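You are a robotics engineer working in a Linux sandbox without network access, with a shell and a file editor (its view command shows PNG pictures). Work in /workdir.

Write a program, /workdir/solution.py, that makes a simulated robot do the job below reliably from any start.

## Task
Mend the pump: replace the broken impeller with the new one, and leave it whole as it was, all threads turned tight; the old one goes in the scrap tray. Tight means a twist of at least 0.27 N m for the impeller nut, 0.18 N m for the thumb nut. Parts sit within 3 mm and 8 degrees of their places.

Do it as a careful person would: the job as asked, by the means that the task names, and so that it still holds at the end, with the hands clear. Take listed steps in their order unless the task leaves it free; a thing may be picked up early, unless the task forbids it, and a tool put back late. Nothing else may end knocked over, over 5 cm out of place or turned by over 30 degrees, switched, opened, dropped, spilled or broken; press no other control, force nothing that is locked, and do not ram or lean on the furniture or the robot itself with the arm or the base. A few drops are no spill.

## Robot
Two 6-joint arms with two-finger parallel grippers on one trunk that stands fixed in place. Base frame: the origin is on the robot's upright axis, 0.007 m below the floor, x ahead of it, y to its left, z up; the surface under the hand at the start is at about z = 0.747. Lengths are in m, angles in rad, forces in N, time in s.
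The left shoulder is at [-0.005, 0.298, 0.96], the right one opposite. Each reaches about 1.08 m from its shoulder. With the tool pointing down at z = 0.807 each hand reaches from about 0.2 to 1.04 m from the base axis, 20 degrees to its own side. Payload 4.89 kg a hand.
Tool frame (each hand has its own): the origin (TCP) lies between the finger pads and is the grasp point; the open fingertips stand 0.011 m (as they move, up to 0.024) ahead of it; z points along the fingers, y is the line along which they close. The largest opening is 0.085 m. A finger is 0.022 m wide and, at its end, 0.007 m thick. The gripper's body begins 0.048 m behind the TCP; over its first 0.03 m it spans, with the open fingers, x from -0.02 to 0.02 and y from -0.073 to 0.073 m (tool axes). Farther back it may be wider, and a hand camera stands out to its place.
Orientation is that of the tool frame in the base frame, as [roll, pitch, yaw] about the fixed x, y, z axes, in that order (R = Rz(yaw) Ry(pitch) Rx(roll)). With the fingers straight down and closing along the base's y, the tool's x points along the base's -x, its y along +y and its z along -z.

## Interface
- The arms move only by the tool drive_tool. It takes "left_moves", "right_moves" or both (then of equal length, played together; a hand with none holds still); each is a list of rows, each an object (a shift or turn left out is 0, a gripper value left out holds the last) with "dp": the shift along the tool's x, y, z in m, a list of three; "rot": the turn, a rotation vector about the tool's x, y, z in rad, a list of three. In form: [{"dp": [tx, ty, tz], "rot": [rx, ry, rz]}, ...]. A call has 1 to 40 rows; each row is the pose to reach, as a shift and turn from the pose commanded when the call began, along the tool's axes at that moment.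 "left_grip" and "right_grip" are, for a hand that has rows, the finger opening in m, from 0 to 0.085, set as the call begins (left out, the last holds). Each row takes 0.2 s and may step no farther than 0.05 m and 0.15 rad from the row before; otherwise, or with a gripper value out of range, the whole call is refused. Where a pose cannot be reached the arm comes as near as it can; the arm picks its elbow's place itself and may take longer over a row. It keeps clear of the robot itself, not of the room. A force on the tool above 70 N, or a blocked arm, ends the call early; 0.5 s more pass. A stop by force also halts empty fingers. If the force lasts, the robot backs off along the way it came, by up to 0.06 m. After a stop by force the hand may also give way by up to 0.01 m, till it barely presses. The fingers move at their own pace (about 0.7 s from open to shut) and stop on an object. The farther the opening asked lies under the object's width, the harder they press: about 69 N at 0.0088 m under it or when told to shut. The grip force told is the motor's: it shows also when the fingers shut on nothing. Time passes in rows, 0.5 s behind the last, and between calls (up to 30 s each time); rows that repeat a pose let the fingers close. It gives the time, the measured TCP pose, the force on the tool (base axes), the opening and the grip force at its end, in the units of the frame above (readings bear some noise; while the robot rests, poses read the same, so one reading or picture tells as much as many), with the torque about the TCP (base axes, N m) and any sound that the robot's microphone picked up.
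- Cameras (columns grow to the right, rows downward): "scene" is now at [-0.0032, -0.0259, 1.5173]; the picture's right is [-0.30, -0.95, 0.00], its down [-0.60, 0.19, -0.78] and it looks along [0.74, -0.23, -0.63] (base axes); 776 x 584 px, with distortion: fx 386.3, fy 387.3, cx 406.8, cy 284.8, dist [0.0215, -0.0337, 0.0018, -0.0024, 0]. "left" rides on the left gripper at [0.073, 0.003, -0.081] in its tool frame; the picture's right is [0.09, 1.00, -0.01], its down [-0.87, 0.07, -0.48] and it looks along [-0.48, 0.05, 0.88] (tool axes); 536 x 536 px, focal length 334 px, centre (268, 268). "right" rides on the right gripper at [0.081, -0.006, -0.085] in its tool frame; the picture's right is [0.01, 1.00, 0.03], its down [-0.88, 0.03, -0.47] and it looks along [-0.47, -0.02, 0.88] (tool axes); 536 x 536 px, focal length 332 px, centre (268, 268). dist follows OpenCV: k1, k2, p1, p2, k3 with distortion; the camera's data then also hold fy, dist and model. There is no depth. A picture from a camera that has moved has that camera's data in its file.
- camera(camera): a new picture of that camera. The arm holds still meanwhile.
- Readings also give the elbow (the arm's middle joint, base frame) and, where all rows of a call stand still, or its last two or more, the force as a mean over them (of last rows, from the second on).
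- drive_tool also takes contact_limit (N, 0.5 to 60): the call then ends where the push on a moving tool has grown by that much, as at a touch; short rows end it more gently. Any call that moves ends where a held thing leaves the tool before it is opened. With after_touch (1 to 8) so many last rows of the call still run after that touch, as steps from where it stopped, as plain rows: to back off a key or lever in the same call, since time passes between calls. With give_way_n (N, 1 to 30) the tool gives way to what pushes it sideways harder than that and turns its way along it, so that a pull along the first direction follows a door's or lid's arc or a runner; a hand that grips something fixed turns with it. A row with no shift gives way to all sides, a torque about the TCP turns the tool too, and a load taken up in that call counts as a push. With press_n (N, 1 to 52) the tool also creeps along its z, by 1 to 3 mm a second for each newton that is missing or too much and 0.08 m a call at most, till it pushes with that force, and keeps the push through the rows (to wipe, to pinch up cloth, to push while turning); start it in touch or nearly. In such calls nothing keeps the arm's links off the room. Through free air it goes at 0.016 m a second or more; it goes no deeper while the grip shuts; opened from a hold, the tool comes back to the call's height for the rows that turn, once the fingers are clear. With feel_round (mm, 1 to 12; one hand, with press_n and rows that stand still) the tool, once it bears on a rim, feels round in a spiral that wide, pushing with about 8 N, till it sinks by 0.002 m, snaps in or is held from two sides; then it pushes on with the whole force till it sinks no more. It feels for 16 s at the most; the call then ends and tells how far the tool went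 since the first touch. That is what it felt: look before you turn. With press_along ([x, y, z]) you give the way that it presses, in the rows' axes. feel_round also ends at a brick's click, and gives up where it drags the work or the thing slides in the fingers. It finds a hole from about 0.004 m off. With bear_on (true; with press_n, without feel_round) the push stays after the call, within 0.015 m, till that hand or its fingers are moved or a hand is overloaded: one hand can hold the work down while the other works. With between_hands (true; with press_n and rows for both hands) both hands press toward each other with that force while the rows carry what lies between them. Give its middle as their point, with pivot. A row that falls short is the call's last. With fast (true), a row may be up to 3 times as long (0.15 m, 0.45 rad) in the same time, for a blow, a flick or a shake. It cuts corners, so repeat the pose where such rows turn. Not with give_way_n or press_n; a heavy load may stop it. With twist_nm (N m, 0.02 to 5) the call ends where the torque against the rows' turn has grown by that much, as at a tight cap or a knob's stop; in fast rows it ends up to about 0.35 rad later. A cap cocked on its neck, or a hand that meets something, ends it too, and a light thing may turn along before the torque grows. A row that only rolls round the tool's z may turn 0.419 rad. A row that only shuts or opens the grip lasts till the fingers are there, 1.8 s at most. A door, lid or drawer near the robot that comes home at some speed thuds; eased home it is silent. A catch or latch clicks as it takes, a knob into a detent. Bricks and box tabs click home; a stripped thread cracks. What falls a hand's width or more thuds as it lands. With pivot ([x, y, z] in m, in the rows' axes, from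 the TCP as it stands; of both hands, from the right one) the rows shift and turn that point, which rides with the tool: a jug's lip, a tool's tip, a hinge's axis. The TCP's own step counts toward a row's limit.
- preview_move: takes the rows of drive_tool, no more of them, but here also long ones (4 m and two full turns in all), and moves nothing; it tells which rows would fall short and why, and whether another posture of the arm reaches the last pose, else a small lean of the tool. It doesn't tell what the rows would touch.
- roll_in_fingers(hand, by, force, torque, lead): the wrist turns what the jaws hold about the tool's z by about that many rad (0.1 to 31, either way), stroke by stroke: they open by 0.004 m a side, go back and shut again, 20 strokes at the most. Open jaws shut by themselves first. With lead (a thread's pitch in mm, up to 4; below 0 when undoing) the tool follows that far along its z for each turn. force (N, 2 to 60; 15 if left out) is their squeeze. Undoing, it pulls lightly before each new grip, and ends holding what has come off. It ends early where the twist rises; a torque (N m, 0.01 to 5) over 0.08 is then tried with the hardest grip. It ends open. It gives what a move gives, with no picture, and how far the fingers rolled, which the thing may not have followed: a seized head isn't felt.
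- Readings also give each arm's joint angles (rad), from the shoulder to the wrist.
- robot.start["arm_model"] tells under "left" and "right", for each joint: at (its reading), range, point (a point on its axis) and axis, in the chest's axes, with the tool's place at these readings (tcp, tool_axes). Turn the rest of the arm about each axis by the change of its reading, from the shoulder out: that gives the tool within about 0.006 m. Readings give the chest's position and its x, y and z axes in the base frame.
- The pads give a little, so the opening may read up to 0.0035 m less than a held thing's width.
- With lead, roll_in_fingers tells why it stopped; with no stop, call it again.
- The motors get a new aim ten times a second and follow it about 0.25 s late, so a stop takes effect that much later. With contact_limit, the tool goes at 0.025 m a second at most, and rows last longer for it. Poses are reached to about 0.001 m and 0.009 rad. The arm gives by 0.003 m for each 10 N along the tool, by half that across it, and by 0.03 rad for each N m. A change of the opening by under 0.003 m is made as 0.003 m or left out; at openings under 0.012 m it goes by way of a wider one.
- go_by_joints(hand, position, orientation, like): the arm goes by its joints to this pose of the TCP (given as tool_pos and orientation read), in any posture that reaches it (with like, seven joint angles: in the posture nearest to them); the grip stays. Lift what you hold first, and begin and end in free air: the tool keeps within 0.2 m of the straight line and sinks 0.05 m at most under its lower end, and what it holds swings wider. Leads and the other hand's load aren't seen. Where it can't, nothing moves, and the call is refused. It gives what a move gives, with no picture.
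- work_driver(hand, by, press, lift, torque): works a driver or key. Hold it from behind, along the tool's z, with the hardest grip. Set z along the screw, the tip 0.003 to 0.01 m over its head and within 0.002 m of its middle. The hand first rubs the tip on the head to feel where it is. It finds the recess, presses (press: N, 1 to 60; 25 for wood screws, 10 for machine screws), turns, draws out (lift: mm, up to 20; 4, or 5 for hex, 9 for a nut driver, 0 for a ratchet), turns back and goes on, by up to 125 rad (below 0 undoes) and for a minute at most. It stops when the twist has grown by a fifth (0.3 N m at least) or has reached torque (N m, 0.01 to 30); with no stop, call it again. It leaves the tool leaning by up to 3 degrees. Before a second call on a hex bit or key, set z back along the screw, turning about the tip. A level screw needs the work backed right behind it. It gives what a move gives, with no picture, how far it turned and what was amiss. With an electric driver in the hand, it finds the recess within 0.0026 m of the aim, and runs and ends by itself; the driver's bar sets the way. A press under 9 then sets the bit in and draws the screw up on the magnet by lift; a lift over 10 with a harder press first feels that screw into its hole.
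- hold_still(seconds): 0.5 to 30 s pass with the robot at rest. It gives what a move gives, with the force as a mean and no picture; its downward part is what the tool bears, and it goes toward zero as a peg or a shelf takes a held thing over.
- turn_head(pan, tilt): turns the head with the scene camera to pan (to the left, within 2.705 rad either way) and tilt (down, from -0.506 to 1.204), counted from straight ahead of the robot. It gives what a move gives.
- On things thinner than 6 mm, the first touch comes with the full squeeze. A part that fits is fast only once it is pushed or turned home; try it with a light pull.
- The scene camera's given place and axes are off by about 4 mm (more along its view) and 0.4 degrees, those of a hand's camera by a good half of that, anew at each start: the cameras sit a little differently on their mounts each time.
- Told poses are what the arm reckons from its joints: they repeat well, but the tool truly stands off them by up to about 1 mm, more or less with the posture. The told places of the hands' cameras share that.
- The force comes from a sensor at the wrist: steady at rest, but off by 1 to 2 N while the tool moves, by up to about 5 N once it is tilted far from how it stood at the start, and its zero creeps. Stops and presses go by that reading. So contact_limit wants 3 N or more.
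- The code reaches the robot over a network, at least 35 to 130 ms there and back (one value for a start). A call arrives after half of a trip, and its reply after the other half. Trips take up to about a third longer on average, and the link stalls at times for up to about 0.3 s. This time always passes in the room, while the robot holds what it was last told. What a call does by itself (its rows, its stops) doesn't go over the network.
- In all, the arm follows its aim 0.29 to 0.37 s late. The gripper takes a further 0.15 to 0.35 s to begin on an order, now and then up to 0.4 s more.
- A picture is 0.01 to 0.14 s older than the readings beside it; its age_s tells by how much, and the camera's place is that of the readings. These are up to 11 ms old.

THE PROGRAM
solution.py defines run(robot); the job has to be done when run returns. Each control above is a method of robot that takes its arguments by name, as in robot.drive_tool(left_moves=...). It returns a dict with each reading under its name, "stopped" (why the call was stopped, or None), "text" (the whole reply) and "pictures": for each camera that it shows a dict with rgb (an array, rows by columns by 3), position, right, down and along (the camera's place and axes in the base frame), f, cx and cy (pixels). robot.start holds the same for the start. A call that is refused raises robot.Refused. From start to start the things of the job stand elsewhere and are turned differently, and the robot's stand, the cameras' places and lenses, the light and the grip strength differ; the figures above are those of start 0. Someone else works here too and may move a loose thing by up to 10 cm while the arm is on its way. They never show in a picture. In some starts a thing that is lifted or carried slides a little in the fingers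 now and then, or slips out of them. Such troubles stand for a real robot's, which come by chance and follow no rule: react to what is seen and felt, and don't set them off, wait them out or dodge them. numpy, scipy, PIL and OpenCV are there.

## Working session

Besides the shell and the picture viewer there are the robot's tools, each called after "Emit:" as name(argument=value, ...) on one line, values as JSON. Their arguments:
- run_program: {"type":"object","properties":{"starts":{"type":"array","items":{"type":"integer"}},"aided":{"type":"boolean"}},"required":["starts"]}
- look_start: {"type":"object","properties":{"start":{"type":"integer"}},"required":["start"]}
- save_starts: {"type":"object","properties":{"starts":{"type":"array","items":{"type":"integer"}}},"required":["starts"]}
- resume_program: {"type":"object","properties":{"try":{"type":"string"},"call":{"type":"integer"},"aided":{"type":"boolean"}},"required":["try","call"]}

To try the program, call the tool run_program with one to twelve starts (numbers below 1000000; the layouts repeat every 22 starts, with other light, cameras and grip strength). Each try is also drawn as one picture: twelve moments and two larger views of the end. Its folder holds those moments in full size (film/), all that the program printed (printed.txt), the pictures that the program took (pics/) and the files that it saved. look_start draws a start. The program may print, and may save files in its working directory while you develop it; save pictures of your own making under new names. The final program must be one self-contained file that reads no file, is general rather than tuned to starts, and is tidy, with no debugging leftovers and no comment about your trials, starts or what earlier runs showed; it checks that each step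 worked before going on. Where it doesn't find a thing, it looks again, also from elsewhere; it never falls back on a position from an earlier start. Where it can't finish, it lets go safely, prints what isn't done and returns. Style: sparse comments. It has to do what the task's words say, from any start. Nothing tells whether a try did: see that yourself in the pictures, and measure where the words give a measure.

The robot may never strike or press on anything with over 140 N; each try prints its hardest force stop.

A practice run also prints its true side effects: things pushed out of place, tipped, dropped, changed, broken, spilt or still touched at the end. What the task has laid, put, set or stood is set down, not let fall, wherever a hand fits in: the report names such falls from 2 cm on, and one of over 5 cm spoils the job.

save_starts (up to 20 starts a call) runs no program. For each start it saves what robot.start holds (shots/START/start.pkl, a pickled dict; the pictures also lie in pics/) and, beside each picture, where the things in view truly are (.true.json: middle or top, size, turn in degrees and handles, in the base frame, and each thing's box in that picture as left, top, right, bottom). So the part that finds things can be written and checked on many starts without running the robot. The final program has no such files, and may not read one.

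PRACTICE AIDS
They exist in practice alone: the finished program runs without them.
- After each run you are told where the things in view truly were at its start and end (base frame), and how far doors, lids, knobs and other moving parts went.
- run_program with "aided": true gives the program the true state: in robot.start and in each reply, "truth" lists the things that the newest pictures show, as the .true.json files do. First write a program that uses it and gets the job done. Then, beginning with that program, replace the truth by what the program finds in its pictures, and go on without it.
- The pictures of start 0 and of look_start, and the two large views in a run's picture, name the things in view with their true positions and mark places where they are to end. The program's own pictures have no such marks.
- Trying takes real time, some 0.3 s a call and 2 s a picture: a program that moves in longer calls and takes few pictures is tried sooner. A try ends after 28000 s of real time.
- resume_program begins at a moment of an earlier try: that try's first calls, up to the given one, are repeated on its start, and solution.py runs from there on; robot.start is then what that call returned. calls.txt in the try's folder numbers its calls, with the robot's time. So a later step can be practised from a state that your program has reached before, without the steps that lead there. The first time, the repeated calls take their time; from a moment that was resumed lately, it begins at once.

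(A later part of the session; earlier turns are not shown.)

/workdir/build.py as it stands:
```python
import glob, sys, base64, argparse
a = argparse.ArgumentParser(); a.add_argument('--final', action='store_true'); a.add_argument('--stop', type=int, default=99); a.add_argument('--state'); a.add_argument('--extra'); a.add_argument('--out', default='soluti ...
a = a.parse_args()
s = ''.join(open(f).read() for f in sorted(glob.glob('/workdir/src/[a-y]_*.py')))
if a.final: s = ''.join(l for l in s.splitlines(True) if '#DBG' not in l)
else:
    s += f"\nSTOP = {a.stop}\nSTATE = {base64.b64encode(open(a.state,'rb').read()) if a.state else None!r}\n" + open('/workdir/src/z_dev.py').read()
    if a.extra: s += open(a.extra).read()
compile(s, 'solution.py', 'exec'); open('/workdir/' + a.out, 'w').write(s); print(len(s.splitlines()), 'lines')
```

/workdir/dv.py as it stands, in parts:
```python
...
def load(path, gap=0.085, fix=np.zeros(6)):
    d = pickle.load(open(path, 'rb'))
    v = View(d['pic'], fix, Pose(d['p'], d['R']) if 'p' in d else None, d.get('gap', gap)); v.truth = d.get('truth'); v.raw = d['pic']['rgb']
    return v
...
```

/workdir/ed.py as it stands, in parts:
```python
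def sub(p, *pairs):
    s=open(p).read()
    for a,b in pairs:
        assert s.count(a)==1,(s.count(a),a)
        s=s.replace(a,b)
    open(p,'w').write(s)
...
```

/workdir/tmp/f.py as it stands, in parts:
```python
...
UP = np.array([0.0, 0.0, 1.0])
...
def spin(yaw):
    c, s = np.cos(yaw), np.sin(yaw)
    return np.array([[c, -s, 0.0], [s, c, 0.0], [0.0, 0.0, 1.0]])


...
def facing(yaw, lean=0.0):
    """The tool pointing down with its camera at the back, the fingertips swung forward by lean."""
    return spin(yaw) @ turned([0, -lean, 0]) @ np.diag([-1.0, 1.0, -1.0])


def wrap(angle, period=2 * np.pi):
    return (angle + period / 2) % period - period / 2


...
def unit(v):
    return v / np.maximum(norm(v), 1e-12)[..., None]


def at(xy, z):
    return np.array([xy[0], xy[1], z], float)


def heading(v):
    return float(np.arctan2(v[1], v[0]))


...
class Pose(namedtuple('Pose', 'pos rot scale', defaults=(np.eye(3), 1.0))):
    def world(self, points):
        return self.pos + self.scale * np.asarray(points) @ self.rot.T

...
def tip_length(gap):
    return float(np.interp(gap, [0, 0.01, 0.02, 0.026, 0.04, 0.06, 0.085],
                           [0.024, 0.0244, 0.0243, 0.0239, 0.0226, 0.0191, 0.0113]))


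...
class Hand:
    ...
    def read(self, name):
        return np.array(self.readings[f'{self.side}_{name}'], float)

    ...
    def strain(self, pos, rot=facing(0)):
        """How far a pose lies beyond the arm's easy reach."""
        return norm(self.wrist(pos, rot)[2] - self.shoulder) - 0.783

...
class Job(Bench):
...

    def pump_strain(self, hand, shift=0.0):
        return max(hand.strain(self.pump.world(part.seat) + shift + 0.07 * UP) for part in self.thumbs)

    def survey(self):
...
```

```bash
cd /workdir && cat src/a_head.py src/b_shapes.py src/d_parts.py
```

```text
"""Replace the impeller of a sump pump: strip it, swap the impeller, rebuild it and tighten it."""
from collections import namedtuple
from contextlib import contextmanager
from itertools import combinations, product

import cv2
import numpy as np
from scipy.optimize import least_squares
from scipy.spatial.transform import Rotation

MM = 0.001
UP = np.array([0.0, 0.0, 1.0])


class Trouble(Exception):
    """A step cannot be finished."""


def spin(yaw):
    c, s = np.cos(yaw), np.sin(yaw)
    return np.array([[c, -s, 0.0], [s, c, 0.0], [0.0, 0.0, 1.0]])


def turned(vector):
    return Rotation.from_rotvec(vector).as_matrix()


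def rotvec(rot):
    return Rotation.from_matrix(rot).as_rotvec()


def facing(yaw, lean=0.0):
    """The tool pointing down with its camera at the back, the fingertips swung forward by lean."""
    return spin(yaw) @ turned([0, -lean, 0]) @ np.diag([-1.0, 1.0, -1.0])


def wrap(angle, period=2 * np.pi):
    return (angle + period / 2) % period - period / 2


def norm(v):
    return np.linalg.norm(v, axis=-1)


def unit(v):
    return v / np.maximum(norm(v), 1e-12)[..., None]


def at(xy, z):
    return np.array([xy[0], xy[1], z], float)


def heading(v):
    return float(np.arctan2(v[1], v[0]))


def grid(reach, step):
    line = np.arange(-round(reach / step), round(reach / step) + 1) * step
    x, y = np.meshgrid(line, line)
    return np.stack([x, y, 0 * x], -1)


class Pose(namedtuple('Pose', 'pos rot scale', defaults=(np.eye(3), 1.0))):
    def world(self, points):
        return self.pos + self.scale * np.asarray(points) @ self.rot.T

    def local(self, points):
        return (points - self.pos) @ self.rot / self.scale

    def moved(self, by):
        return Pose(self.pos + by[:3], turned(by[3:]) @ self.rot, self.scale)

    def turned(self, yaw):
        return self._replace(rot=spin(yaw) @ self.rot)

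    def carrying(self, inner):
        return Pose(self.world(inner.pos), self.rot @ inner.rot, self.scale * inner.scale)

    def relative(self, other):
        return Pose(self.local(other.pos), self.rot.T @ other.rot, other.scale / self.scale)

    @property
    def yaw(self):
        return heading(np.cross(self.rot[:, 1], UP))

    @property
    def tilt(self):
        return float(np.arctan2(norm(self.rot[:2, 2]), self.rot[2, 2]))


FREEDOMS = np.diag([MM, MM, MM, 0.02, 0.02, 0.02])


class Shape:
    """Upright cylinders (y, radius, foot, top), circular edges (y, radius, height) and straight edges, in mm."""

    def __init__(self, cylinders, circles=(), lines=()):
        self.cylinders = np.array(cylinders, float).reshape(-1, 4) * MM
        self.circles = np.array(circles, float).reshape(-1, 3) * MM
        self.lines = np.array(lines, float).reshape(-1, 2, 3) * MM
        self.top = self.cylinders[:, 3].max()
        self.middle = self.top / 2 * UP
        self.widest = self.cylinders[self.cylinders[:, 1].argmax()]
        self.radius = (np.abs(self.cylinders[:, 0]) + self.cylinders[:, 1]).max()

    def plus(self, other, seat):
        _, y, z = seat
        return Shape(np.r_[self.cylinders, other.cylinders + [y, 0, z, z]] / MM,
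                     np.r_[self.circles, other.circles + [y, 0, z]] / MM, self.lines / MM)

    def bounds(self, pose):
        """Upright cylinders (x, y, radius, foot, top) round the shape in a pose."""
        y, r, foot, top = self.cylinders.T
        middles, half = pose.world(np.c_[0 * y, y, (foot + top) / 2]), (top - foot) / 2
        rise = pose.scale * (half * abs(np.cos(pose.tilt)) + r * np.sin(pose.tilt))
        return np.c_[middles[:, :2], pose.scale * np.hypot(r, half * np.sin(pose.tilt)),
                     middles[:, 2] - rise, middles[:, 2] + rise]

    def foot(self, pose):
        """The point under the shape's middle at the height where it rests."""
        return at(pose.world(self.middle), self.bounds(pose)[:, 3].min())

    def contains(self, point, margin):
        y, r, foot, top = self.cylinders.T
        return (np.max([np.hypot(point[0], point[1] - y) - r, foot - point[2], point[2] - top], 0) < margin).any()

    def outline(self, eye):
        points, tangents = [], []
        for y, r, z in np.r_[self.circles, self.cylinders[:, [0, 1, 2]], self.cylinders[:, [0, 1, 3]]]:
            radial = ring(int(np.clip(r / MM * 4, 20, 90)))
            points.append([0, y, z] + r * radial)
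            tangents.append(np.cross(UP, radial))
        for y, r, foot, top in self.cylinders:
            away = np.array([eye[0], eye[1] - y, 0.0])
            heights = np.arange(foot + 1.5 * MM, top - MM, 1.5 * MM)[:, None]
            if norm(away) > 1.2 * r:
                for side in (-1, 1):
                    points.append([0, y, 0] + r * spin(side * np.arccos(r / norm(away))) @ unit(away) + heights * UP)
                    tangents.append(0 * heights + UP)
        for start, end in self.lines:
            points.append(np.linspace(start, end, 12))
            tangents.append(np.tile(unit(end - start), (12, 1)))
        return np.vstack(points), np.vstack(tangents)

    def hides(self, points, eye):
        ray = eye - points + 1e-12
        a = (ray[..., :2] ** 2).sum(-1)
        hidden = np.zeros(points.shape[:-1], bool)
        for y, r, foot, top in self.cylinders:
            off = points[..., :2] - [0, y]
            b = (off * ray[..., :2]).sum(-1) / a
            root = np.sqrt(np.maximum(b * b - ((off ** 2).sum(-1) - (r - 0.05 * MM) ** 2) / a, 0))
            low, high = (foot - points[..., 2]) / ray[..., 2], (top - points[..., 2]) / ray[..., 2]
            enter = np.maximum(np.maximum(-b - root, np.minimum(low, high)), 0)
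            hidden |= np.minimum(np.minimum(root - b, np.maximum(low, high)), 1) > enter + 1e-4
        return hidden


def ring(count):
    angles = np.arange(count) * 2 * np.pi / count
    return np.stack([np.cos(angles), np.sin(angles), 0 * angles], -1)


class Kind(namedtuple('Kind', 'name shape blob colour grip depth pitch torque', defaults=(0,) * 4)):
    """colour: ranges of brightness, redness, yellowness and roughness; grip: the width of what the fingers take;
    depth: how far the fingertips go below the top."""

    def likeness(self, tint):
        low, high = np.array(self.colour, float).T[:, :tint.shape[-1]]
        inside = np.minimum((tint - low) / (0.5 * abs(low) + 0.03), (high - tint) / (0.5 * abs(high) + 0.03))
        return np.clip(inside + 0.5, 0, 1).prod(-1)

    def grasp(self, pose, rot):
        """Where a tool that is turned like this takes the part, and the part's width there."""
        _, radius, foot, top = self.shape.widest
        width, height = (self.grip, self.shape.top - self.depth / 2) if pose.tilt < 1.8 else (2 * radius, (foot + top) / 2)
        ahead, width = rot[:, 2], width * pose.scale
        sink = self.depth * pose.scale / 2 + 0.003 * np.sin(pose.tilt) - 0.01 * norm(ahead[:2])
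        tips = pose.world(height * UP) + at(-0.014 * ahead[2] * ahead, -sink)
        return tips - tip_length(width) * ahead, width


STUD = 62.5
ANY = (-9, 9)
EARS = [[(x, side * y, 111) for x, y in edge] for side in (-1, 1) for edge in
        (((-12.4, 58), (-12.4, 70)), ((-6, 76.3), (6, 76.3)), ((12.4, 58), (12.4, 70)))]
BODY = Shape([(0, 56.5, 101.9, 111), (0, 38.4, 112, 116.2), (0, 10.9, 116.2, 122.3), (0, 3.8, 122.3, 159),
              (STUD, 2.85, 111.3, 148.3), (-STUD, 2.85, 111.3, 148.3)], [(0, 47.35, 112)], EARS)
MOTOR = Shape([(0, 50, 0, 101.9)])
WHEEL = Shape([(0, 28.3, 0, 2.3), (0, 9.9, 2.3, 22)], [(0, 4.4, 22), (0, 4.4, 0)])
HUB = Shape([(0, 9.9, -3, 0)])
LID = Shape([(0, 46.3, 0, 23.6), (0, 21, 31.2, 53.4), (STUD, 9.9, 0, 26.3), (-STUD, 9.9, 0, 26.3)],
            [(0, 17.05, 53.4), (STUD, 5.05, 26.3), (-STUD, 5.05, 26.3)])
THUMB = Kind('thumb nut', Shape([(0, 8.1, 0, 5.5), (0, 12.2, 5.5, 18)], [(0, 3.2, 18), (0, 3.2, 0)]), 0.013,
             [ANY, (0.48, 9), (-0.5, 1.25), ANY], 0.0255, 0.009, 1.0 * MM, 0.18)
BRASS = Kind('impeller nut', Shape([(0, 8.1, 0, 3.6), (0, 12.25, 3.6, 12)], [(0, 4.2, 12), (0, 4.2, 0)]), 0.013,
             [ANY, (-0.08, 0.75), (0.28, 9), ANY], 0.025, 0.009, 1.25 * MM, 0.27)
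WASHER = Kind('washer', Shape([(0, 12.7, 0, 3.1)], [(0, 4.9, 3.1), (0, 4.9, 0)]), 0.013,
              [ANY, (-0.2, 0.4), (-0.3, 0.35), (0.03, 9)], 0.0255, 0.005)
OLD = Kind('broken impeller', WHEEL, 0.028, [(-9, -0.45), (0.24, 0.9), (-0.2, 0.9), ANY], 0.02, 0.008)
NEW = Kind('new impeller', WHEEL, 0.028, [(-1.7, 9), (0.01, 0.28), (-0.25, 0.25), (0.03, 9)], 0.02, 0.008)
COVER = Kind('cover', LID, 0.048, [(-9, -0.55), (-0.06, 0.32), (-0.25, 0.22), ANY], 0.042, 0.016)
TRAY = Kind('scrap tray', None, 0.055, [ANY, (0.0, 0.75), (0.48, 9), ANY])


def blurred(image, sigma):
    return cv2.GaussianBlur(image.astype(np.float32), (0, 0), sigma, borderType=cv2.BORDER_CONSTANT)


class Plan:
    """A picture laid onto a level plane, with its colours taken against the bare table nearby."""

    def __init__(self, view, z):
        reach, self.step = (0.3, 2 * MM) if view.tool else (0.75, 3 * MM)
        self.cells = view.on_plane(view.centre, z)[0] + grid(reach, self.step)
        self.seen = view.shows(self.cells)
        tint = self.tint = view.tint(self.cells)
        for limits in ([0.8, 0.2, 0.2, 0.06], [0.6, 0.1, 0.12, 0.03]):
            self.bare = self.seen & (np.abs(self.tint) < limits).all(-1)
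            wide = 0.04 / self.step
            self.tint = tint - blurred(tint * self.bare[..., None], wide) / (blurred(self.bare, wide)[..., None] + 0.01)

    def spots(self, kind, count=8):
        """Likely places of a kind of thing, as (score, place), the best first."""
        like = kind.likeness(self.tint) * self.seen
        size = kind.blob / self.step
        around = blurred(self.bare, 2 * size + 0.01 / self.step) / (blurred(self.seen, 2 * size + 0.01 / self.step) + 0.01)
        score = (blurred(like, 0.6 * size) - 1.2 * blurred(like, 1.8 * size)) * (around + 0.1)
        peaks = (score == cv2.dilate(score, np.ones((2 * int(size) + 1,) * 2))) & (score > 0.02)
        return sorted(zip(score[peaks], self.cells[peaks]), key=lambda spot: -spot[0])[:count]


def colour_match(view, kind, pose):
    """How well the part's widest face shows its colour."""
    _, radius, foot, top = kind.shape.widest
    points = pose.world(0.72 * radius * ring(24) + np.interp(pose.tilt, [0, np.pi], [top, foot]) * UP)
    points = points[view.shows(points)]
    return float(kind.likeness(view.tint(points)[:, :3]).mean()) if len(points) else 0.0


def pumps_seen(view, table):
    """Poses of whatever shows as two red nuts with a dark cover between them, the likeliest first."""
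    found = []
    for (one, a), (other, b) in combinations(Plan(view, table + 0.146).spots(THUMB), 2):
        middle, line = (a + b) / 2, (a - b) * np.sign(a[1] - b[1] + 1e-9)
        if 0.095 < norm(line) < 0.15 and np.median(view.tint(middle + 0.025 * ring(12))[:, 0]) < -0.5:
            found.append((min(one, other), Pose(at(middle, table), spin(heading(line) - np.pi / 2), 0.96)))
    return [pose for _, pose in sorted(found, key=lambda pair: -pair[0])]


def pump_turn(views, shape, poses):
    """The turn of these poses of the pump that fits its ears and its blue outlet best."""
    def ears(turn):
        scores = []
        for view, pose in zip(views, poses):
            pose = pose.turned(turn)
            points, normals = view.edges(shape, pose)
            outer = norm(points[:, :2]) > 0.058
            scores += list(view.edge_score(view.project(pose.world(points[outer])), normals[outer]))
        return sum(scores) / max(len(scores), 40)

    def outlet(turn):
        spots = [pose.turned(turn).world([0.074, 0, 0.103] + 0.004 * ring(6)) for pose in poses]
        blue = [-tint[1] - tint[2] for view, spot in zip(views, spots) for tint in view.tint(spot)[view.shows(spot)]]
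        return sum(np.maximum(blue, 0)) / max(len(blue), 3)

    best = max(np.radians(np.arange(-90, 90, 1.5)), key=ears)
    return best + np.pi * (outlet(best + np.pi) > outlet(best) + 0.11)


def tray_seen(view, table):
    """The corners of the scrap tray, if enough of it shows."""
    plan = Plan(view, table + 0.018)
    for _, place in plan.spots(TRAY, 3):
        yellow = (TRAY.likeness(plan.tint) * plan.seen > 0.5) & (norm(plan.cells - place) < 0.14)
        _, patches, sizes, _ = cv2.connectedComponentsWithStats(
            cv2.morphologyEx(yellow.astype(np.uint8), cv2.MORPH_OPEN, np.ones((3, 3))))
        cells = plan.cells[(patches > 0) & (sizes[patches, cv2.CC_STAT_AREA] * plan.step ** 2 > 0.0012)]
        if len(cells):
            box = cv2.minAreaRect(cells[:, :2].astype(np.float32))
            if 0.085 < min(box[1]) < 0.15 and 0.115 < max(box[1]) < 0.185:
                return np.array([at(corner, table) for corner in cv2.boxPoints(box)])
    return None


def calibrate(views, shape, pose):
    """The error of a hand camera's mounting and the pose of a shape of known size, from pictures all round it."""
    def sightings(depth):
        for view in views:
            view.correct(np.array([0, 0, depth, 0, 0, 0]))
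        return depth, *zip(*[track(view, shape, pose, 0.014, np.radians([-3, 0, 3])) for view in views])

    def fix(x):
        return x[:6] * np.repeat([MM, 0.002], 3) + [0, 0, depth, 0, 0, 0]

    def model(x):
        for view in views:
            view.correct(fix(x))
        return pose.moved(x[6:] @ FREEDOMS[[0, 1, 5]]), 0.5 * x[:6]

    depth, guesses, _ = max(map(sightings, np.arange(-15, 16, 3) * MM), key=lambda seen: sum(seen[2]))
    model(np.zeros(9))
    x = fit_jointly(views, shape, guesses, model, 9)
    return fix(x), model(x)[0]
```

```bash
cd /workdir && cat src/c_vision.py src/z_dev.py; cat t14.py; cat ed.py
```

```text
class View:
    """A picture with its camera; a hand's picture also knows where the fingers are."""

    def __init__(self, picture, fix=np.zeros(6), tool=None, gap=0.085):
        self.rgb = cv2.GaussianBlur(picture['rgb'].astype(np.float32), (0, 0), 0.7)
        self.told = camera_pose(picture)
        self.focal = np.array([picture['f'], picture.get('fy', picture['f'])])
        self.centre = np.array([picture['cx'], picture['cy']]) - 0.5
        self.dist = np.array(picture.get('dist', np.zeros(5)), float)
        self.tool, self.gap = tool, gap
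        self.blockers = []
        self.correct(fix)
        light = cv2.GaussianBlur(self.rgb.mean(2), (0, 0), 2)[..., None] + 20
        self.slope = [cv2.Sobel(self.rgb, cv2.CV_32F, *d) / (8 * light) for d in ((1, 0), (0, 1))]
        r, g, b = np.moveaxis(np.log(self.rgb + 6), -1, 0)
        rough = cv2.GaussianBlur(np.hypot(norm(self.slope[0]), norm(self.slope[1])), (0, 0), 2.5 if tool else 1)
        self.tones = np.dstack([(r + g + b) / 3, r - g, g - b, rough])
        self.tones -= self.table_tone()

    def correct(self, fix):
        self.pos = self.told.pos + self.told.rot @ fix[:3]
        self.rot = self.told.rot @ turned(fix[3:])

    def table_tone(self):
        h, w = self.rgb.shape[:2]
        part = np.s_[:int(0.6 * h)] if self.tool else np.s_[int(0.45 * h):int(0.65 * h), w // 3:2 * w // 3]
        tones = self.tones[part].reshape(-1, 4)
        tones = tones[tones[:, 3] <= np.median(tones[:, 3])]
        return np.median(tones[tones[:, 0] >= np.median(tones[:, 0])], axis=0)

    def project(self, points):
        q = (points - self.pos) @ self.rot
        xy = q[..., :2] / np.maximum(q[..., 2:], 1e-3)
        if self.dist.any():
            k1, k2, p1, p2, k3 = self.dist
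            x, y = xy[..., 0], xy[..., 1]
            r2 = np.minimum(x * x + y * y, 2.0)
            k = 1 + r2 * (k1 + r2 * (k2 + r2 * k3))
            xy = np.stack([x * k + 2 * p1 * x * y + p2 * (r2 + 2 * x * x),
                           y * k + 2 * p2 * x * y + p1 * (r2 + 2 * y * y)], -1)
        return xy * self.focal + self.centre

    def on_plane(self, pixels, z):
        xy = (np.reshape(pixels, (-1, 1, 2)) - self.centre) / self.focal
        xy = cv2.undistortPoints(xy, np.eye(3), self.dist)[:, 0]
        rays = np.c_[xy, np.ones(len(xy))] @ self.rot.T
        return self.pos + rays * (z - self.pos[2]) / np.minimum(rays[:, 2:], -1e-3)

    def sample(self, image, pixels):
        flat = pixels.reshape(-1, 2).astype(np.float32)
        rows = np.resize(flat, (len(flat) // 1024 + 1, 1024, 2))
        values = cv2.remap(image, rows, None, cv2.INTER_LINEAR, borderMode=cv2.BORDER_CONSTANT)
        return values.reshape(len(rows) * 1024, -1)[:len(flat)].reshape(pixels.shape[:-1] + image.shape[2:])

    def shows(self, points, bodies=()):
        pixels = self.project(points)
        seen = ((pixels > 4) & (pixels < np.array(self.rgb.shape[1::-1]) - 5)).all(-1)
        for shape, pose in list(bodies) + self.blockers:
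            seen &= ~shape.hides(pose.local(points), pose.local(self.pos))
        if self.tool:
            eye, local = self.tool.local(self.pos), self.tool.local(points)
            for low, high in finger_boxes(self.gap):
                a, b = (low - local) / (eye - local + 1e-12), (high - local) / (eye - local + 1e-12)
                seen &= np.maximum(np.minimum(a, b).max(-1), 0) > np.minimum(np.maximum(a, b).min(-1), 1)
        return seen

    def edges(self, shape, pose):
        """The visible edge points of a shape, in its own frame, with their normals in the picture."""
        points, tangents = shape.outline(pose.local(self.pos))
        seen = self.shows(pose.world(points), [(shape, pose)])
        points, tangents = points[seen], tangents[seen]
        along = self.project(pose.world(points + 1e-4 * tangents)) - self.project(pose.world(points))
        return points, unit(along[:, ::-1] * [1, -1])

    def edge_score(self, pixels, normals):
        gx, gy = (self.sample(g, pixels) for g in self.slope)
        across = norm(gx * normals[..., :1] + gy * normals[..., 1:])
        along = norm(gx * normals[..., 1:] - gy * normals[..., :1])
        return np.maximum(across - along, 0) / (across + 0.06)

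    def nearest_edges(self, pixels, normals, reach):
        """How far along each normal the picture's edge lies, and how clear it is."""
        steps = np.arange(-reach - 1, reach + 1.01, 0.5)
        line = pixels[:, None] + steps[:, None] * normals[:, None]
        side = (normals[:, ::-1] * [1, -1])[:, None]
        colours = sum(self.sample(self.rgb, line + k * side) for k in (-1, 0, 1)) / 3
        slope = norm(colours[:, 2:] - colours[:, :-2]) / (colours.mean((1, 2))[:, None] + 20)
        before, mid, after = slope[:, :-2], slope[:, 1:-1], slope[:, 2:]
        steps = steps[2:-2]
        merit = ((mid >= before) & (mid > after)) * mid / (mid + 0.1)
        best = np.arange(len(mid)), (merit * np.exp(-(steps / reach) ** 2)).argmax(1)
        offset = steps[best[1]] + 0.25 * ((after - before) / np.maximum(2 * mid - before - after, 1e-6))[best]
        return np.clip(offset, -reach, reach), np.clip((merit[best] - 0.17) / 0.25, 0, 1)

    def tint(self, points):
        """Brightness, redness, yellowness and roughness at these places, against the table's."""
        return self.sample(self.tones, self.project(points))


def camera_pose(picture):
    u, _, vt = np.linalg.svd(np.array([picture['right'], picture['down'], picture['along']], float).T)
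    return Pose(np.array(picture['position'], float), u @ vt)


def tip_length(gap):
    return float(np.interp(gap, [0, 0.01, 0.02, 0.026, 0.04, 0.06, 0.085],
                           [0.024, 0.0244, 0.0243, 0.0239, 0.0226, 0.0191, 0.0113]))


def finger_boxes(gap):
    tip, half = tip_length(gap), gap / 2
    boxes = [([-0.04, -0.075, -0.07], [0.022, 0.075, -0.046])]
    for wide, inner, outer, end in ((0.0125, -0.001, 0.009, 0.001), (0.0125, 0.0, 0.016, -0.008),
                                    (0.021, -0.002, 0.04, -0.034)):
        boxes.append(([-wide, half + inner, -0.05], [wide, half + outer, tip + end]))
        boxes.append(([-wide, -half - outer, -0.05], [wide, -half - inner, tip + end]))
    return np.array(boxes)


def match(view, shape, pose, reach):
    points, normals = view.edges(shape, pose)
    if len(points) < 12:
        return np.zeros((0, 3)), np.zeros((0, 2)), np.zeros((0, 2)), np.zeros(0)
    pixels = view.project(pose.world(points))
    offset, weight = view.nearest_edges(pixels, normals, reach)
    return points, normals, pixels + offset[:, None] * normals, weight


def misfit(view, pose, matched):
    points, normals, found, _ = matched
    return ((view.project(pose.world(points)) - found) * normals).sum(1)


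def quality(view, shape, pose):
    """The share of a shape's visible outline that the picture bears out."""
    matched = match(view, shape, pose, 3)
    return float((matched[3] * (np.abs(misfit(view, pose, matched)) < 1.2)).sum() / max(len(matched[3]), 25))


def support(view, shape, pose):
    points, normals = view.edges(shape, pose)
    return view.edge_score(view.project(pose.world(points)), normals).mean() if len(points) >= 12 else 0.0


def refine(view, shape, pose, free, reaches=(4, 3, 2.5, 2)):
    """Fit a pose to the picture's edges; each row of free is a shift and turn that may change."""
    for reach in reaches:
        matched = match(view, shape, pose, reach)
        if matched[3].sum() < 8:
            break
        pose = pose.moved(least_squares(
            lambda x: np.r_[matched[3] * misfit(view, pose.moved(x @ free), matched), 0.1 * x],
            np.zeros(len(free)), loss='cauchy', f_scale=0.2 * reach, max_nfev=12).x @ free)
    return pose


def supports(view, shape, pose, shifts, count):
    """The support for a pose under each of many shifts, from about so many points of the outline."""
    points, normals = view.edges(shape, pose)
    if len(points) < 12:
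        return np.zeros(len(shifts))
    some = np.s_[::1 + len(points) // count]
    return view.edge_score(view.project(pose.world(points[some]) + shifts[:, None]), normals[some]).mean(1)


def search(view, shape, pose, reach, yaws=(0.0,)):
    """The level shift and turn of a pose that puts most of the outline on edges."""
    pixel = norm(pose.pos + UP * shape.top - view.pos) / view.focal[0]
    shifts = grid(reach, max(1.5 * pixel, reach / 60)).reshape(-1, 3)
    scores = np.array([supports(view, shape, pose.turned(yaw), shifts, 160) for yaw in yaws])
    turn, shift = np.unravel_index(scores.argmax(), scores.shape)
    return pose.moved([*shifts[shift], 0, 0, yaws[turn]]) if scores.any() else pose


def track(view, shape, pose, reach=5 * MM, yaws=None):
    """Find an upright shape near a pose; with yaws, its turn too."""
    pose = search(view, shape, pose, reach, (0.0,) if yaws is None else yaws)
    pose = refine(view, shape, pose, FREEDOMS[[0, 1] if yaws is None else [0, 1, 5]])
    return pose, quality(view, shape, pose)


def fit_jointly(views, shape, guesses, model, count):
    """Fit one pose to several pictures; model(x) gives the pose and further residuals."""
    x = np.zeros(count)
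    for reach in (3, 3, 2.5, 2):
        matches = [match(view, shape, guess, reach) for view, guess in zip(views, guesses)]

        def residuals(x):
            pose, priors = model(x)
            return np.concatenate([m[3] * misfit(view, pose, m) for view, m in zip(views, matches)] + [priors])

        x = least_squares(residuals, x, loss='soft_l1', f_scale=0.15 * reach, max_nfev=25).x
        guesses = [model(x)[0]] * len(views)
    return x


def fit_pose(views, shape, guesses, free):
    first = guesses[0]
    pose = first.moved(fit_jointly(views, shape, guesses, lambda x: (first.moved(x @ free), 0.1 * x), len(free)) @ free)
    return pose, np.mean([quality(view, shape, pose) for view in views])


def tumbled(views, shape, middle, scale):
    """Fits of a round shape that may lie any way up near a point."""
    reach = 0.002 + 0.3 * shape.widest[1]
    across = grid(reach, reach / 5).reshape(-1, 1, 3) @ views[0].rot.T
    shifts = (across + np.linspace(-0.008, 0.008, 5)[:, None] * unit(middle - views[0].pos)).reshape(-1, 3)
    trials = []
    for tilt in np.radians(np.arange(0, 181, 15)):
        for axis in ring(int(22 * np.sin(tilt)) + 1):
            rot = turned(tilt * axis)
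            pose = Pose(middle - scale * rot @ shape.middle, rot, scale)
            scores = sum(supports(view, shape, pose, shifts, 80) for view in views)
            trials.append((scores.max(), pose.moved([*shifts[scores.argmax()], 0, 0, 0])))
    chosen = []
    for _, pose in sorted(trials, key=lambda trial: -trial[0]):
        if len(chosen) < 6 and all(pose.rot[:, 2] @ other.rot[:, 2] < 0.85 for other in chosen):
            chosen.append(pose)
    return [fit_pose(views, shape, [search(view, shape, pose, 1.5 * MM) for view in views], FREEDOMS) for pose in chosen]




import time as _time, pickle as _pickle, sys as _sys, base64 as _b64, traceback as _tb
_T0 = _time.time(); _N = {'call': 0, 'view': 0}; _LAST = {}
def _f(a):
    if isinstance(a, (list, tuple)): return '[' + ','.join(_f(x) for x in a) + ']'
    if isinstance(a, np.ndarray): return _f(a.tolist())
    if isinstance(a, float): return f'{a:.3f}' if abs(a) < 1.05 else f'{a:.2f}' if abs(a) < 10 else f'{a:.1f}'
    return str(a)
def note(*a):
    with open('log.txt', 'a') as f: print('#', *[_f(x) for x in a], file=f)
def trace(h, o):
    names = [fr.name for fr in _tb.extract_stack()[-5:-2]]
    r = h.readings; e = np.round((h.pose.pos - h.aim.pos) * 1e4).astype(int)
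    with open('log.txt', 'a') as f:
        print(f"{_N['call']} {_time.time()-_T0:.0f}s t={r['time']} {'.'.join(names[-3:])} {h.side[0]} p={r[h.side+'_tool_pos']} e={e.tolist()} z={np.round(h.pose.rot[:2,2]*1000).astype(int).tolist()} roll={h.roll:.2f} F={r[h.side+'_ft_force']} Tz={r[h.side+'_ft_torque'][2]} g={h.gap} gf={r[h.side+'_grasp_force']}".replace(', ', ','), file=f)
        for l in r['text'].split('\n'):
            if not l.startswith(('left_', 'right_', 'time', 'chest', 'head', 'stops so far')): print('      >', l[:240], file=f)
def keep(view, hand=None):
    _N['view'] += 1
    pic = dict(_LAST['pic']); pic['rgb'] = None
    _pickle.dump(dict(pic=pic, call=_N['call'], truth=_LAST.get('truth'), **(dict(p=view.tool.pos, R=view.tool.rot, gap=view.gap, fix=hand.fix, load=hand.load and hand.load.kind.name, held=hand.held and tuple(hand.held)) if hand else {})), open(f"v{_N['call']:04d}.pkl", 'wb'))
    note('view', _N['call'], hand.side if hand else 'scene')
def _state(job):
    P = lambda p: p and tuple(p)
    return dict(done=job.done, table=job.table, pump=P(job.pump), rim=job.rim, home=P(job.home), head=job.head, hand=job.hands.index(job.hand), model=job.hands[0].readings['arm_model'],
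                parts=[(p.mounted, P(p.pose), p.dropped) for p in job.parts], hands=[(P(h.aim), h.fix, h.parked, h.sense) for h in job.hands])
def checkpoint(job, steps):
    job.done = len(job.steps()) - len(steps)
    note('=== DONE', job.done, job.steps()[job.done - 1][0], 'call', _N['call'], f'{_time.time()-_T0:.0f}s')
    _pickle.dump(dict(_state(job), call=_N['call']), open(f'state{job.done}.pkl', 'wb'))
    return job.done >= STOP
def restore(job):
    if STATE:
        s = _pickle.loads(_b64.b64decode(STATE)); P = lambda p: p and Pose(*p)
        job.done, job.table, job.pump, job.rim, job.home, job.head, job.hand = s['done'], s['table'], P(s['pump']), (s['rim'] if 'rim' in s else s['tray'] + np.array([[.055,.07,0],[-.055,.07,0],[-.055,-.07,0],[.055,-.07,0]])), P(s['home']), s['head'], job.hands[s['hand']]
        for p, (m, q, d) in zip(job.parts, s['parts']): p.mounted, p.pose, p.dropped = m, P(q), d
        for h, (a, f, k, n) in zip(job.hands, s['hands']): h.aim, h.fix, h.parked, h.sense = P(a), f, k, n
    return job
class _Spy:
    def __init__(s, robot):
        s._r, s.Refused, s.start = robot, robot.Refused, robot.start
        if STATE:
            st = _pickle.loads(_b64.b64decode(STATE)); _N['call'] = st['call']
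            s.start = dict(s.hold_still(seconds=0.5), arm_model=st['model'])
    def __getattr__(s, name):
        def call(**kw):
            _N['call'] += 1
            r = getattr(s._r, name)(**kw)
            if name == 'camera': _LAST.update(pic=r['pictures'][kw['camera']], truth=r.get('truth'))
            return r
        return call
_run = run
def run(robot):
    try: _run(_Spy(robot))
    except Exception:
        note(_tb.format_exc()); raise
import pickle,glob,json
exec(open('/workdir/tmp/f.py').read())
class R:
    def __init__(s,k): s.start=pickle.load(open(f'/workdir/shots/{k}/start.pkl','rb'))
for k in range(22):
    j=Job(R(k)); T={}
    for f in glob.glob(f'shots/{k}/pics/*.true.json'):
        d=json.load(open(f)); d=d['things'] if isinstance(d,dict) and 'things' in d else d
        for t in d: T[t['name']]=t
    c=np.array(T['intake cover']['centre']) if 'intake cover' in T else None
    tr=T.get('scrap') or T.get('scrap tray')
    if c is None or tr is None: print(k,list(T)); continue
    j.table=c[2]-0.135; j.pump=Pose(at(c,j.table)); j.tray=at(tr.get('top') or tr['centre'],j.table); j.hand=min(j.hands,key=j.pump_strain)
    h=j.best_hand([j.tray+0.06*UP]); rot=j.posture(h,[j.pump.pos+[-.2,.1,.04],j.tray+.04*UP,j.tray+.11*UP],j.old)
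    place=j.pump.pos+[-.25,0,.025]; r2=j.posture(j.hand,[place],j.nut,[-1.0])
    L=T.get('sump pump leaflet')
    print(k,j.hand.side[0],'%.3f'%j.pump_strain(j.hand),'tray',np.round(rot[:2,2],2),'%.3f'%h.strain(j.tray+.04*UP,rot),'flip',np.round(r2[:2,2],2),'%.3f %.3f'%(j.room(j.hand,Pose(place,r2),j.obstacles()),j.hand.strain(place+.18*UP,r2)), L and (np.round(np.array(L['centre'])-j.pump.pos,2),L['size']))
def sub(p, *pairs):
    s=open(p).read()
    for a,b in pairs:
        assert s.count(a)==1,(s.count(a),a)
        s=s.replace(a,b)
    open(p,'w').write(s)
def between(p,a,b,new):
    s=open(p).read(); assert s.count(a)==1,(s.count(a),a); i=s.index(a); j=s.index(b,i+1); open(p,'w').write(s[:i]+new+s[j:])
A,B,C,D,E,F=['/workdir/src/'+n+'.py' for n in ('a_head','b_shapes','c_vision','d_parts','e_hand','f_job')]
```

```bash
cd /workdir && python3 - <<'E'
import json,glob
for f in glob.glob('shots/20/pics/*scene*.true.json'):
    d=json.load(open(f)); d=d['things'] if isinstance(d,dict) and 'things' in d else d
    for t in d: print({k:v for k,v in t.items() if k!='box'})
E
grep -n "steadied\|__enter__" runs/027_*42*/log.txt | head -8 | cut -c1-260; ls runs | tail -13
```

```text
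{'name': 'spare sump pump', 'centre': [0.909, -0.24, 0.821], 'size': [0.151, 0.141, 0.157], 'yaw': -114.0, 'tilt': 0, 'foot_top_z': [0.742, 0.899]}
{'name': 'new impeller', 'centre': [0.848, -0.508, 0.753], 'size': [0.055, 0.053, 0.022], 'yaw': -179.0, 'tilt': 0, 'foot_top_z': [0.742, 0.764]}
{'name': 'intake cover', 'centre': [0.9, -0.236, 0.88], 'size': [0.143, 0.091, 0.053], 'yaw': -114.0, 'tilt': 0, 'foot_top_z': [0.853, 0.906]}
{'name': 'thumb nut', 'centre': [0.925, -0.18, 0.888], 'size': [0.026, 0.026, 0.018], 'yaw': 51.0, 'tilt': 0, 'foot_top_z': [0.879, 0.897]}
{'name': 'thumb nut', 'centre': [0.875, -0.292, 0.888], 'size': [0.026, 0.026, 0.018], 'yaw': -114.0, 'tilt': 0, 'foot_top_z': [0.879, 0.897]}
{'name': 'scrap', 'top': [0.89, -0.007, 0.746], 'size': [0.133, 0.099], 'yaw': -102.0}
117:60 157s t=99.4 __enter__.steadied.go l p=[0.8549,0.0147,0.9346] e=[-686,964,174] z=[-332,-756] roll=1.81 F=[0.4,-0.9,2.3] Tz=-0.05 g=0.0403 gf=0.0
122:62 164s t=101.2 __enter__.steadied.go l p=[0.8566,0.0117,0.934] e=[-669,934,168] z=[-326,-756] roll=1.81 F=[0.6,-0.5,2.7] Tz=-0.07 g=0.0403 gf=0.1
153:76 205s t=131.1 __enter__.steadied.go l p=[0.8546,0.0146,0.9311] e=[-688,965,139] z=[-335,-752] roll=1.81 F=[-0.2,-1.5,2.3] Tz=-0.02 g=0.0403 gf=0.0
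158:78 211s t=132.9 __enter__.steadied.go l p=[0.8558,0.0122,0.931] e=[-676,941,138] z=[-329,-758] roll=1.81 F=[1.0,-0.4,2.1] Tz=-0.09 g=0.0403 gf=0.1
191:93 252s t=162.9 __enter__.steadied.go l p=[0.856,0.0177,0.9312] e=[-675,996,140] z=[-333,-750] roll=1.81 F=[0.2,-1.5,2.3] Tz=-0.04 g=0.0403 gf=0.1
196:95 258s t=164.7 __enter__.steadied.go l p=[0.8572,0.0143,0.9307] e=[-663,962,135] z=[-327,-758] roll=1.81 F=[0.4,-1.1,2.6] Tz=-0.04 g=0.0403 gf=0.0
233:112 298s t=196.9 __enter__.steadied.go l p=[0.8554,0.0145,0.9355] e=[-681,965,183] z=[-331,-753] roll=1.81 F=[0.5,-0.9,1.9] Tz=-0.06 g=0.0403 gf=0.0
238:114 305s t=198.7 __enter__.steadied.go l p=[0.8559,0.0113,0.9345] e=[-676,933,173] z=[-328,-754] roll=1.81 F=[0.6,-0.5,3.1] Tz=-0.05 g=0.0403 gf=0.0
026_start41
027_start42
027_start43
027_start44
027_start45
027_start46
027_start47
027_start48
027_start49
027_start60
027_start61
027_start62
027_start63
```

```bash
cd /workdir && diff -rq src src_027; python3 - <<'E'
from ed import *
sub(F,
("""    def pump_strain(self, hand, shift=0.0):
        return max(hand.strain(self.pump.world(part.seat) + shift + 0.07 * UP) for part in self.thumbs)
""",
"""    def ear_grip(self, hand):
        \"\"\"The other hand, and the pose in which it holds the pump by the ear on its side.\"\"\"
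        helper = next(other for other in self.hands if other is not hand)
        out = self.pump.rot[:, 1] * np.sign(self.pump.rot[1, 1] * helper.shoulder[1])
        rot = facing(heading(-out), 1.13)
        return helper, Pose(self.pump.pos + self.pump.scale * at(0.0615 * out, 0.106) - tip_length(0.024) * rot[:, 2], rot)

    def pump_strain(self, hand, shift=0.0):
        return max(hand.strain(self.pump.world(part.seat) + shift + 0.07 * UP) for part in self.thumbs)
"""))
E
python3 build.py --final --out tmp/f.py
cat > t20.py <<'E'
import pickle,glob,json
exec(open('/workdir/tmp/f.py').read())
class R:
    def __init__(s,k): s.start=pickle.load(open(f'/workdir/shots/{k}/start.pkl','rb'))
for k in list(range(25))+[35,42,43,44,45]+list(range(100,112)):
    j=Job(R(k)); T={}
    for f in glob.glob(f'shots/{k}/pics/*.true.json'):
        d=json.load(open(f)); d=d['things'] if isinstance(d,dict) and 'things' in d else d
        for t in d: T[t['name']]=t
    c=np.array(T['intake cover']['centre']) if 'intake cover' in T else None
    tr=T.get('scrap') or T.get('scrap tray')
    if c is None or tr is None: print(k,list(T)); continue
    yaw=wrap(np.radians(T['intake cover']['yaw'])+np.pi/2,np.pi)
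    j.table=c[2]-0.135; j.pump=Pose(at(c,j.table),spin(yaw),0.97)
    out=[]
    for h in j.hands:
        o,p=j.ear_grip(h); back=unit(at(-p.rot[:,2],0))
        out.append('%s work %.3f help %.3f pre %.3f aside %.3f'%(h.side[0],max(h.strain(j.pump.world(part.seat) + 0.07 * UP) for part in j.thumbs),o.strain(p.pos,p.rot),o.strain(p.pos-0.024*p.rot[:,2],p.rot),o.strain(p.pos+0.1*back+0.06*UP,p.rot)))
    print(k,k%22,np.round(c[:2],2),round(np.degrees(yaw)),' | '.join(out), 'tray',np.round(np.array(tr['top'][:2])-c[:2],2))
E
python3 t20.py
```

```text
1496 lines
0 0 [ 0.78 -0.29] -14 l work 0.187 help -0.214 pre -0.210 aside -0.184 | r work -0.090 help 0.011 pre 0.005 aside -0.006 tray [0.14 0.29]
1 1 [ 0.82 -0.08] -15 l work 0.066 help -0.207 pre -0.216 aside -0.236 | r work 0.012 help -0.024 pre -0.021 aside -0.001 tray [-0.02  0.22]
2 2 [0.73 0.1 ] 4 l work -0.083 help -0.166 pre -0.172 aside -0.179 | r work 0.022 help -0.242 pre -0.242 aside -0.227 tray [0.04 0.31]
3 3 [ 0.82 -0.02] 2 l work 0.042 help -0.121 pre -0.122 aside -0.112 | r work 0.021 help -0.137 pre -0.142 aside -0.148 tray [0.04 0.29]
4 4 [ 0.71 -0.24] -12 l work 0.094 help -0.291 pre -0.287 aside -0.262 | r work -0.150 help -0.092 pre -0.098 aside -0.111 tray [0.11 0.22]
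5 5 [ 0.77 -0.02] 2 l work 0.008 help -0.168 pre -0.168 aside -0.156 | r work -0.016 help -0.183 pre -0.188 aside -0.193 tray [0.04 0.3 ]
6 6 [ 0.75 -0.12] -10 l work 0.045 help -0.259 pre -0.262 aside -0.254 | r work -0.070 help -0.113 pre -0.115 aside -0.110 tray [0.09 0.29]
7 7 [ 0.78 -0.18] -10 l work 0.102 help -0.227 pre -0.227 aside -0.211 | r work -0.075 help -0.066 pre -0.071 aside -0.077 tray [0.09 0.26]
8 8 [ 0.66 -0.18] -13 l work 0.020 help -0.362 pre -0.361 aside -0.339 | r work -0.172 help -0.161 pre -0.165 aside -0.167 tray [0.14 0.27]
9 9 [ 0.76 -0.12] -7 l work 0.054 help -0.228 pre -0.229 aside -0.218 | r work -0.063 help -0.115 pre -0.120 aside -0.122 tray [0.11 0.3 ]
10 10 [0.84 0.  ] -10 l work 0.041 help -0.155 pre -0.164 aside -0.187 | r work 0.063 help -0.050 pre -0.046 aside -0.024 tray [-0.03  0.2 ]
11 11 [ 0.65 -0.2 ] -12 l work 0.033 help -0.359 pre -0.355 aside -0.327 | r work -0.190 help -0.163 pre -0.170 aside -0.179 tray [0.12 0.22]
12 12 [0.71 0.02] -1 l work -0.065 help -0.235 pre -0.240 aside -0.242 | r work -0.035 help -0.232 pre -0.233 aside -0.220 tray [0.06 0.3 ]
13 13 [ 0.86 -0.06] -1 l work 0.101 help -0.098 pre -0.098 aside -0.087 | r work 0.046 help -0.071 pre -0.075 aside -0.079 tray [0.05 0.31]
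14 14 [ 0.69 -0.06] 2 l work -0.025 help -0.244 pre -0.242 aside -0.222 | r work -0.100 help -0.244 pre -0.252 aside -0.268 tray [0.07 0.28]
15 15 [0.73 0.16] 9 l work -0.106 help -0.120 pre -0.126 aside -0.132 | r work 0.056 help -0.268 pre -0.267 aside -0.251 tray [0.03 0.28]
16 16 [0.71 0.08] 9 l work -0.086 help -0.172 pre -0.173 aside -0.163 | r work -0.013 help -0.296 pre -0.301 aside -0.298 tray [0.   0.23]
17 17 [ 0.73 -0.17] -10 l work 0.064 help -0.275 pre -0.274 aside -0.255 | r work -0.106 help -0.115 pre -0.120 aside -0.123 tray [0.07 0.32]
18 18 [ 0.71 -0.06] 5 l work -0.015 help -0.213 pre -0.210 aside -0.186 | r work -0.091 help -0.245 pre -0.255 aside -0.279 tray [0.03 0.24]
19 19 [0.78 0.04] 14 l work -0.004 help -0.075 pre -0.071 aside -0.048 | r work 0.018 help -0.238 pre -0.249 aside -0.272 tray [-0.01  0.29]
20 20 [ 0.9  -0.24] -24 l work 0.218 help -0.169 pre -0.177 aside -0.190 | r work 0.037 help 0.150 pre 0.153 aside 0.171 tray [-0.01  0.23]
21 21 [0.85 0.02] 2 l work 0.050 help -0.083 pre -0.085 aside -0.082 | r work 0.069 help -0.111 pre -0.114 aside -0.112 tray [0.04 0.3 ]
22 0 [ 0.78 -0.29] -14 l work 0.187 help -0.214 pre -0.210 aside -0.184 | r work -0.090 help 0.011 pre 0.005 aside -0.006 tray [0.14 0.29]
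23 1 [ 0.82 -0.08] -15 l work 0.066 help -0.207 pre -0.216 aside -0.236 | r work 0.012 help -0.024 pre -0.021 aside -0.001 tray [-0.02  0.22]
24 2 [0.73 0.1 ] 4 l work -0.083 help -0.166 pre -0.172 aside -0.179 | r work 0.023 help -0.242 pre -0.242 aside -0.226 tray [0.04 0.31]
35 13 [ 0.86 -0.06] -1 l work 0.101 help -0.098 pre -0.098 aside -0.087 | r work 0.046 help -0.071 pre -0.075 aside -0.079 tray [0.05 0.31]
42 20 [ 0.9  -0.24] -24 l work 0.218 help -0.169 pre -0.177 aside -0.190 | r work 0.037 help 0.150 pre 0.153 aside 0.171 tray [-0.01  0.23]
43 21 [0.85 0.02] 2 l work 0.050 help -0.083 pre -0.085 aside -0.082 | r work 0.069 help -0.111 pre -0.114 aside -0.112 tray [0.04 0.3 ]
44 0 [ 0.78 -0.29] -14 l work 0.187 help -0.214 pre -0.210 aside -0.184 | r work -0.090 help 0.011 pre 0.005 aside -0.006 tray [0.14 0.29]
45 1 [ 0.82 -0.08] -15 l work 0.066 help -0.207 pre -0.216 aside -0.236 | r work 0.013 help -0.024 pre -0.021 aside -0.001 tray [-0.02  0.22]
100 12 [0.71 0.02] -1 l work -0.065 help -0.234 pre -0.240 aside -0.242 | r work -0.034 help -0.232 pre -0.233 aside -0.220 tray [0.06 0.3 ]
101 13 [ 0.86 -0.06] -1 l work 0.101 help -0.097 pre -0.098 aside -0.087 | r work 0.046 help -0.071 pre -0.075 aside -0.078 tray [0.05 0.31]
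102 14 [ 0.69 -0.06] 2 l work -0.025 help -0.245 pre -0.243 aside -0.222 | r work -0.100 help -0.244 pre -0.253 aside -0.268 tray [0.07 0.28]
103 15 [0.73 0.16] 9 l work -0.106 help -0.120 pre -0.125 aside -0.132 | r work 0.057 help -0.268 pre -0.267 aside -0.250 tray [0.03 0.28]
104 16 [0.71 0.08] 9 l work -0.086 help -0.173 pre -0.173 aside -0.163 | r work -0.013 help -0.296 pre -0.301 aside -0.298 tray [0.   0.23]
105 17 [ 0.73 -0.17] -10 l work 0.065 help -0.275 pre -0.273 aside -0.255 | r work -0.106 help -0.115 pre -0.119 aside -0.123 tray [0.07 0.32]
106 18 [ 0.71 -0.06] 5 l work -0.015 help -0.213 pre -0.210 aside -0.186 | r work -0.091 help -0.245 pre -0.255 aside -0.279 tray [0.03 0.24]
107 19 [0.78 0.04] 14 l work -0.004 help -0.075 pre -0.071 aside -0.049 | r work 0.018 help -0.238 pre -0.249 aside -0.272 tray [-0.01  0.29]
108 20 [ 0.9  -0.24] -24 l work 0.218 help -0.169 pre -0.177 aside -0.190 | r work 0.037 help 0.150 pre 0.153 aside 0.171 tray [-0.01  0.23]
109 21 [0.85 0.02] 2 l work 0.050 help -0.083 pre -0.085 aside -0.082 | r work 0.069 help -0.111 pre -0.114 aside -0.112 tray [0.04 0.3 ]
110 0 [ 0.78 -0.29] -14 l work 0.187 help -0.214 pre -0.210 aside -0.184 | r work -0.090 help 0.011 pre 0.005 aside -0.006 tray [0.14 0.29]
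111 1 [ 0.82 -0.08] -15 l work 0.066 help -0.207 pre -0.216 aside -0.236 | r work 0.012 help -0.024 pre -0.021 aside -0.001 tray [-0.02  0.22]
```

```bash
cd /workdir && ls shots/20/pics/ && grep -n "carry_pump" runs/027_start42/log.txt | cut -c1-200 | head -20
```

```text
000_left.json
000_left.png
000_left.true.json
000_right.json
000_right.png
000_right.true.json
000_scene.json
000_scene.png
000_scene.true.json
37:19 26s t=29.0 carry_pump.travel.go r p=[0.9006,-0.2375,0.9556] e=[0,-2,1] z=[0,0] roll=0.06 F=[-0.4,-0.2,-0.2] Tz=0.0 g=0.0629 gf=0.0
40:21 28s t=30.9 carry_pump.clasp.go r p=[0.8996,-0.2372,0.9346] e=[-2,6,8] z=[0,0] roll=0.06 F=[-0.6,-0.3,0.3] Tz=0.0 g=0.0535 gf=0.0
48:25 31s t=35.9 carry_pump.clasp.go r p=[0.9003,-0.2378,0.9124] e=[5,0,4] z=[0,0] roll=0.06 F=[-0.3,0.3,0.4] Tz=-0.01 g=0.0535 gf=0.0
52:27 42s t=39.5 carry_pump.grip.work r p=[0.9003,-0.2359,0.9131] e=[2,19,9] z=[2,6] roll=0.06 F=[2.0,4.4,1.7] Tz=-0.06 g=0.0413 gf=39.4
54:28 48s t=41.0 draw_pump_near.carry_pump.work r p=[0.9003,-0.236,0.9131] e=[2,18,-51] z=[0,6] roll=0.06 F=[2.7,4.8,-8.7] Tz=-0.04 g=0.0413 gf=39.5
56:29 52s t=42.1 draw_pump_near.carry_pump.work r p=[0.9001,-0.2361,0.9131] e=[0,17,-71] z=[0,7] roll=0.05 F=[2.4,4.5,-12.0] Tz=0.0 g=0.0413 gf=39.1
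58:30 56s t=43.2 draw_pump_near.carry_pump.work r p=[0.8996,-0.2368,0.9134] e=[-5,10,-88] z=[0,7] roll=0.05 F=[2.0,3.9,-15.6] Tz=0.03 g=0.0413 gf=39.0
60:31 60s t=44.3 draw_pump_near.carry_pump.work r p=[0.8993,-0.237,0.9133] e=[-8,8,-109] z=[-2,6] roll=0.05 F=[1.7,2.3,-19.1] Tz=0.04 g=0.0413 gf=39.3
62:32 65s t=45.5 draw_pump_near.carry_pump.work r p=[0.9004,-0.2378,0.9163] e=[3,0,-99] z=[-2,6] roll=0.06 F=[-1.0,0.5,-27.3] Tz=-0.02 g=0.0413 gf=39.4
64:33 85s t=51.9 survey.draw_pump_near.carry_pump r p=[0.8504,-0.248,0.9265] e=[3,-2,3] z=[-2,6] roll=0.04 F=[0.4,0.4,-27.4] Tz=-0.01 g=0.0413 gf=38.8
66:34 94s t=54.6 draw_pump_near.carry_pump.work r p=[0.8499,-0.2481,0.9131] e=[-2,-3,9] z=[0,6] roll=0.04 F=[0.9,-0.1,-24.5] Tz=0.02 g=0.0413 gf=38.3
70:36 98s t=58.0 draw_pump_near.carry_pump.go r p=[0.8498,-0.2479,0.9515] e=[-3,-1,-7] z=[0,6] roll=0.04 F=[0.1,0.3,-0.3] Tz=-0.01 g=0.0588 gf=0.1
```

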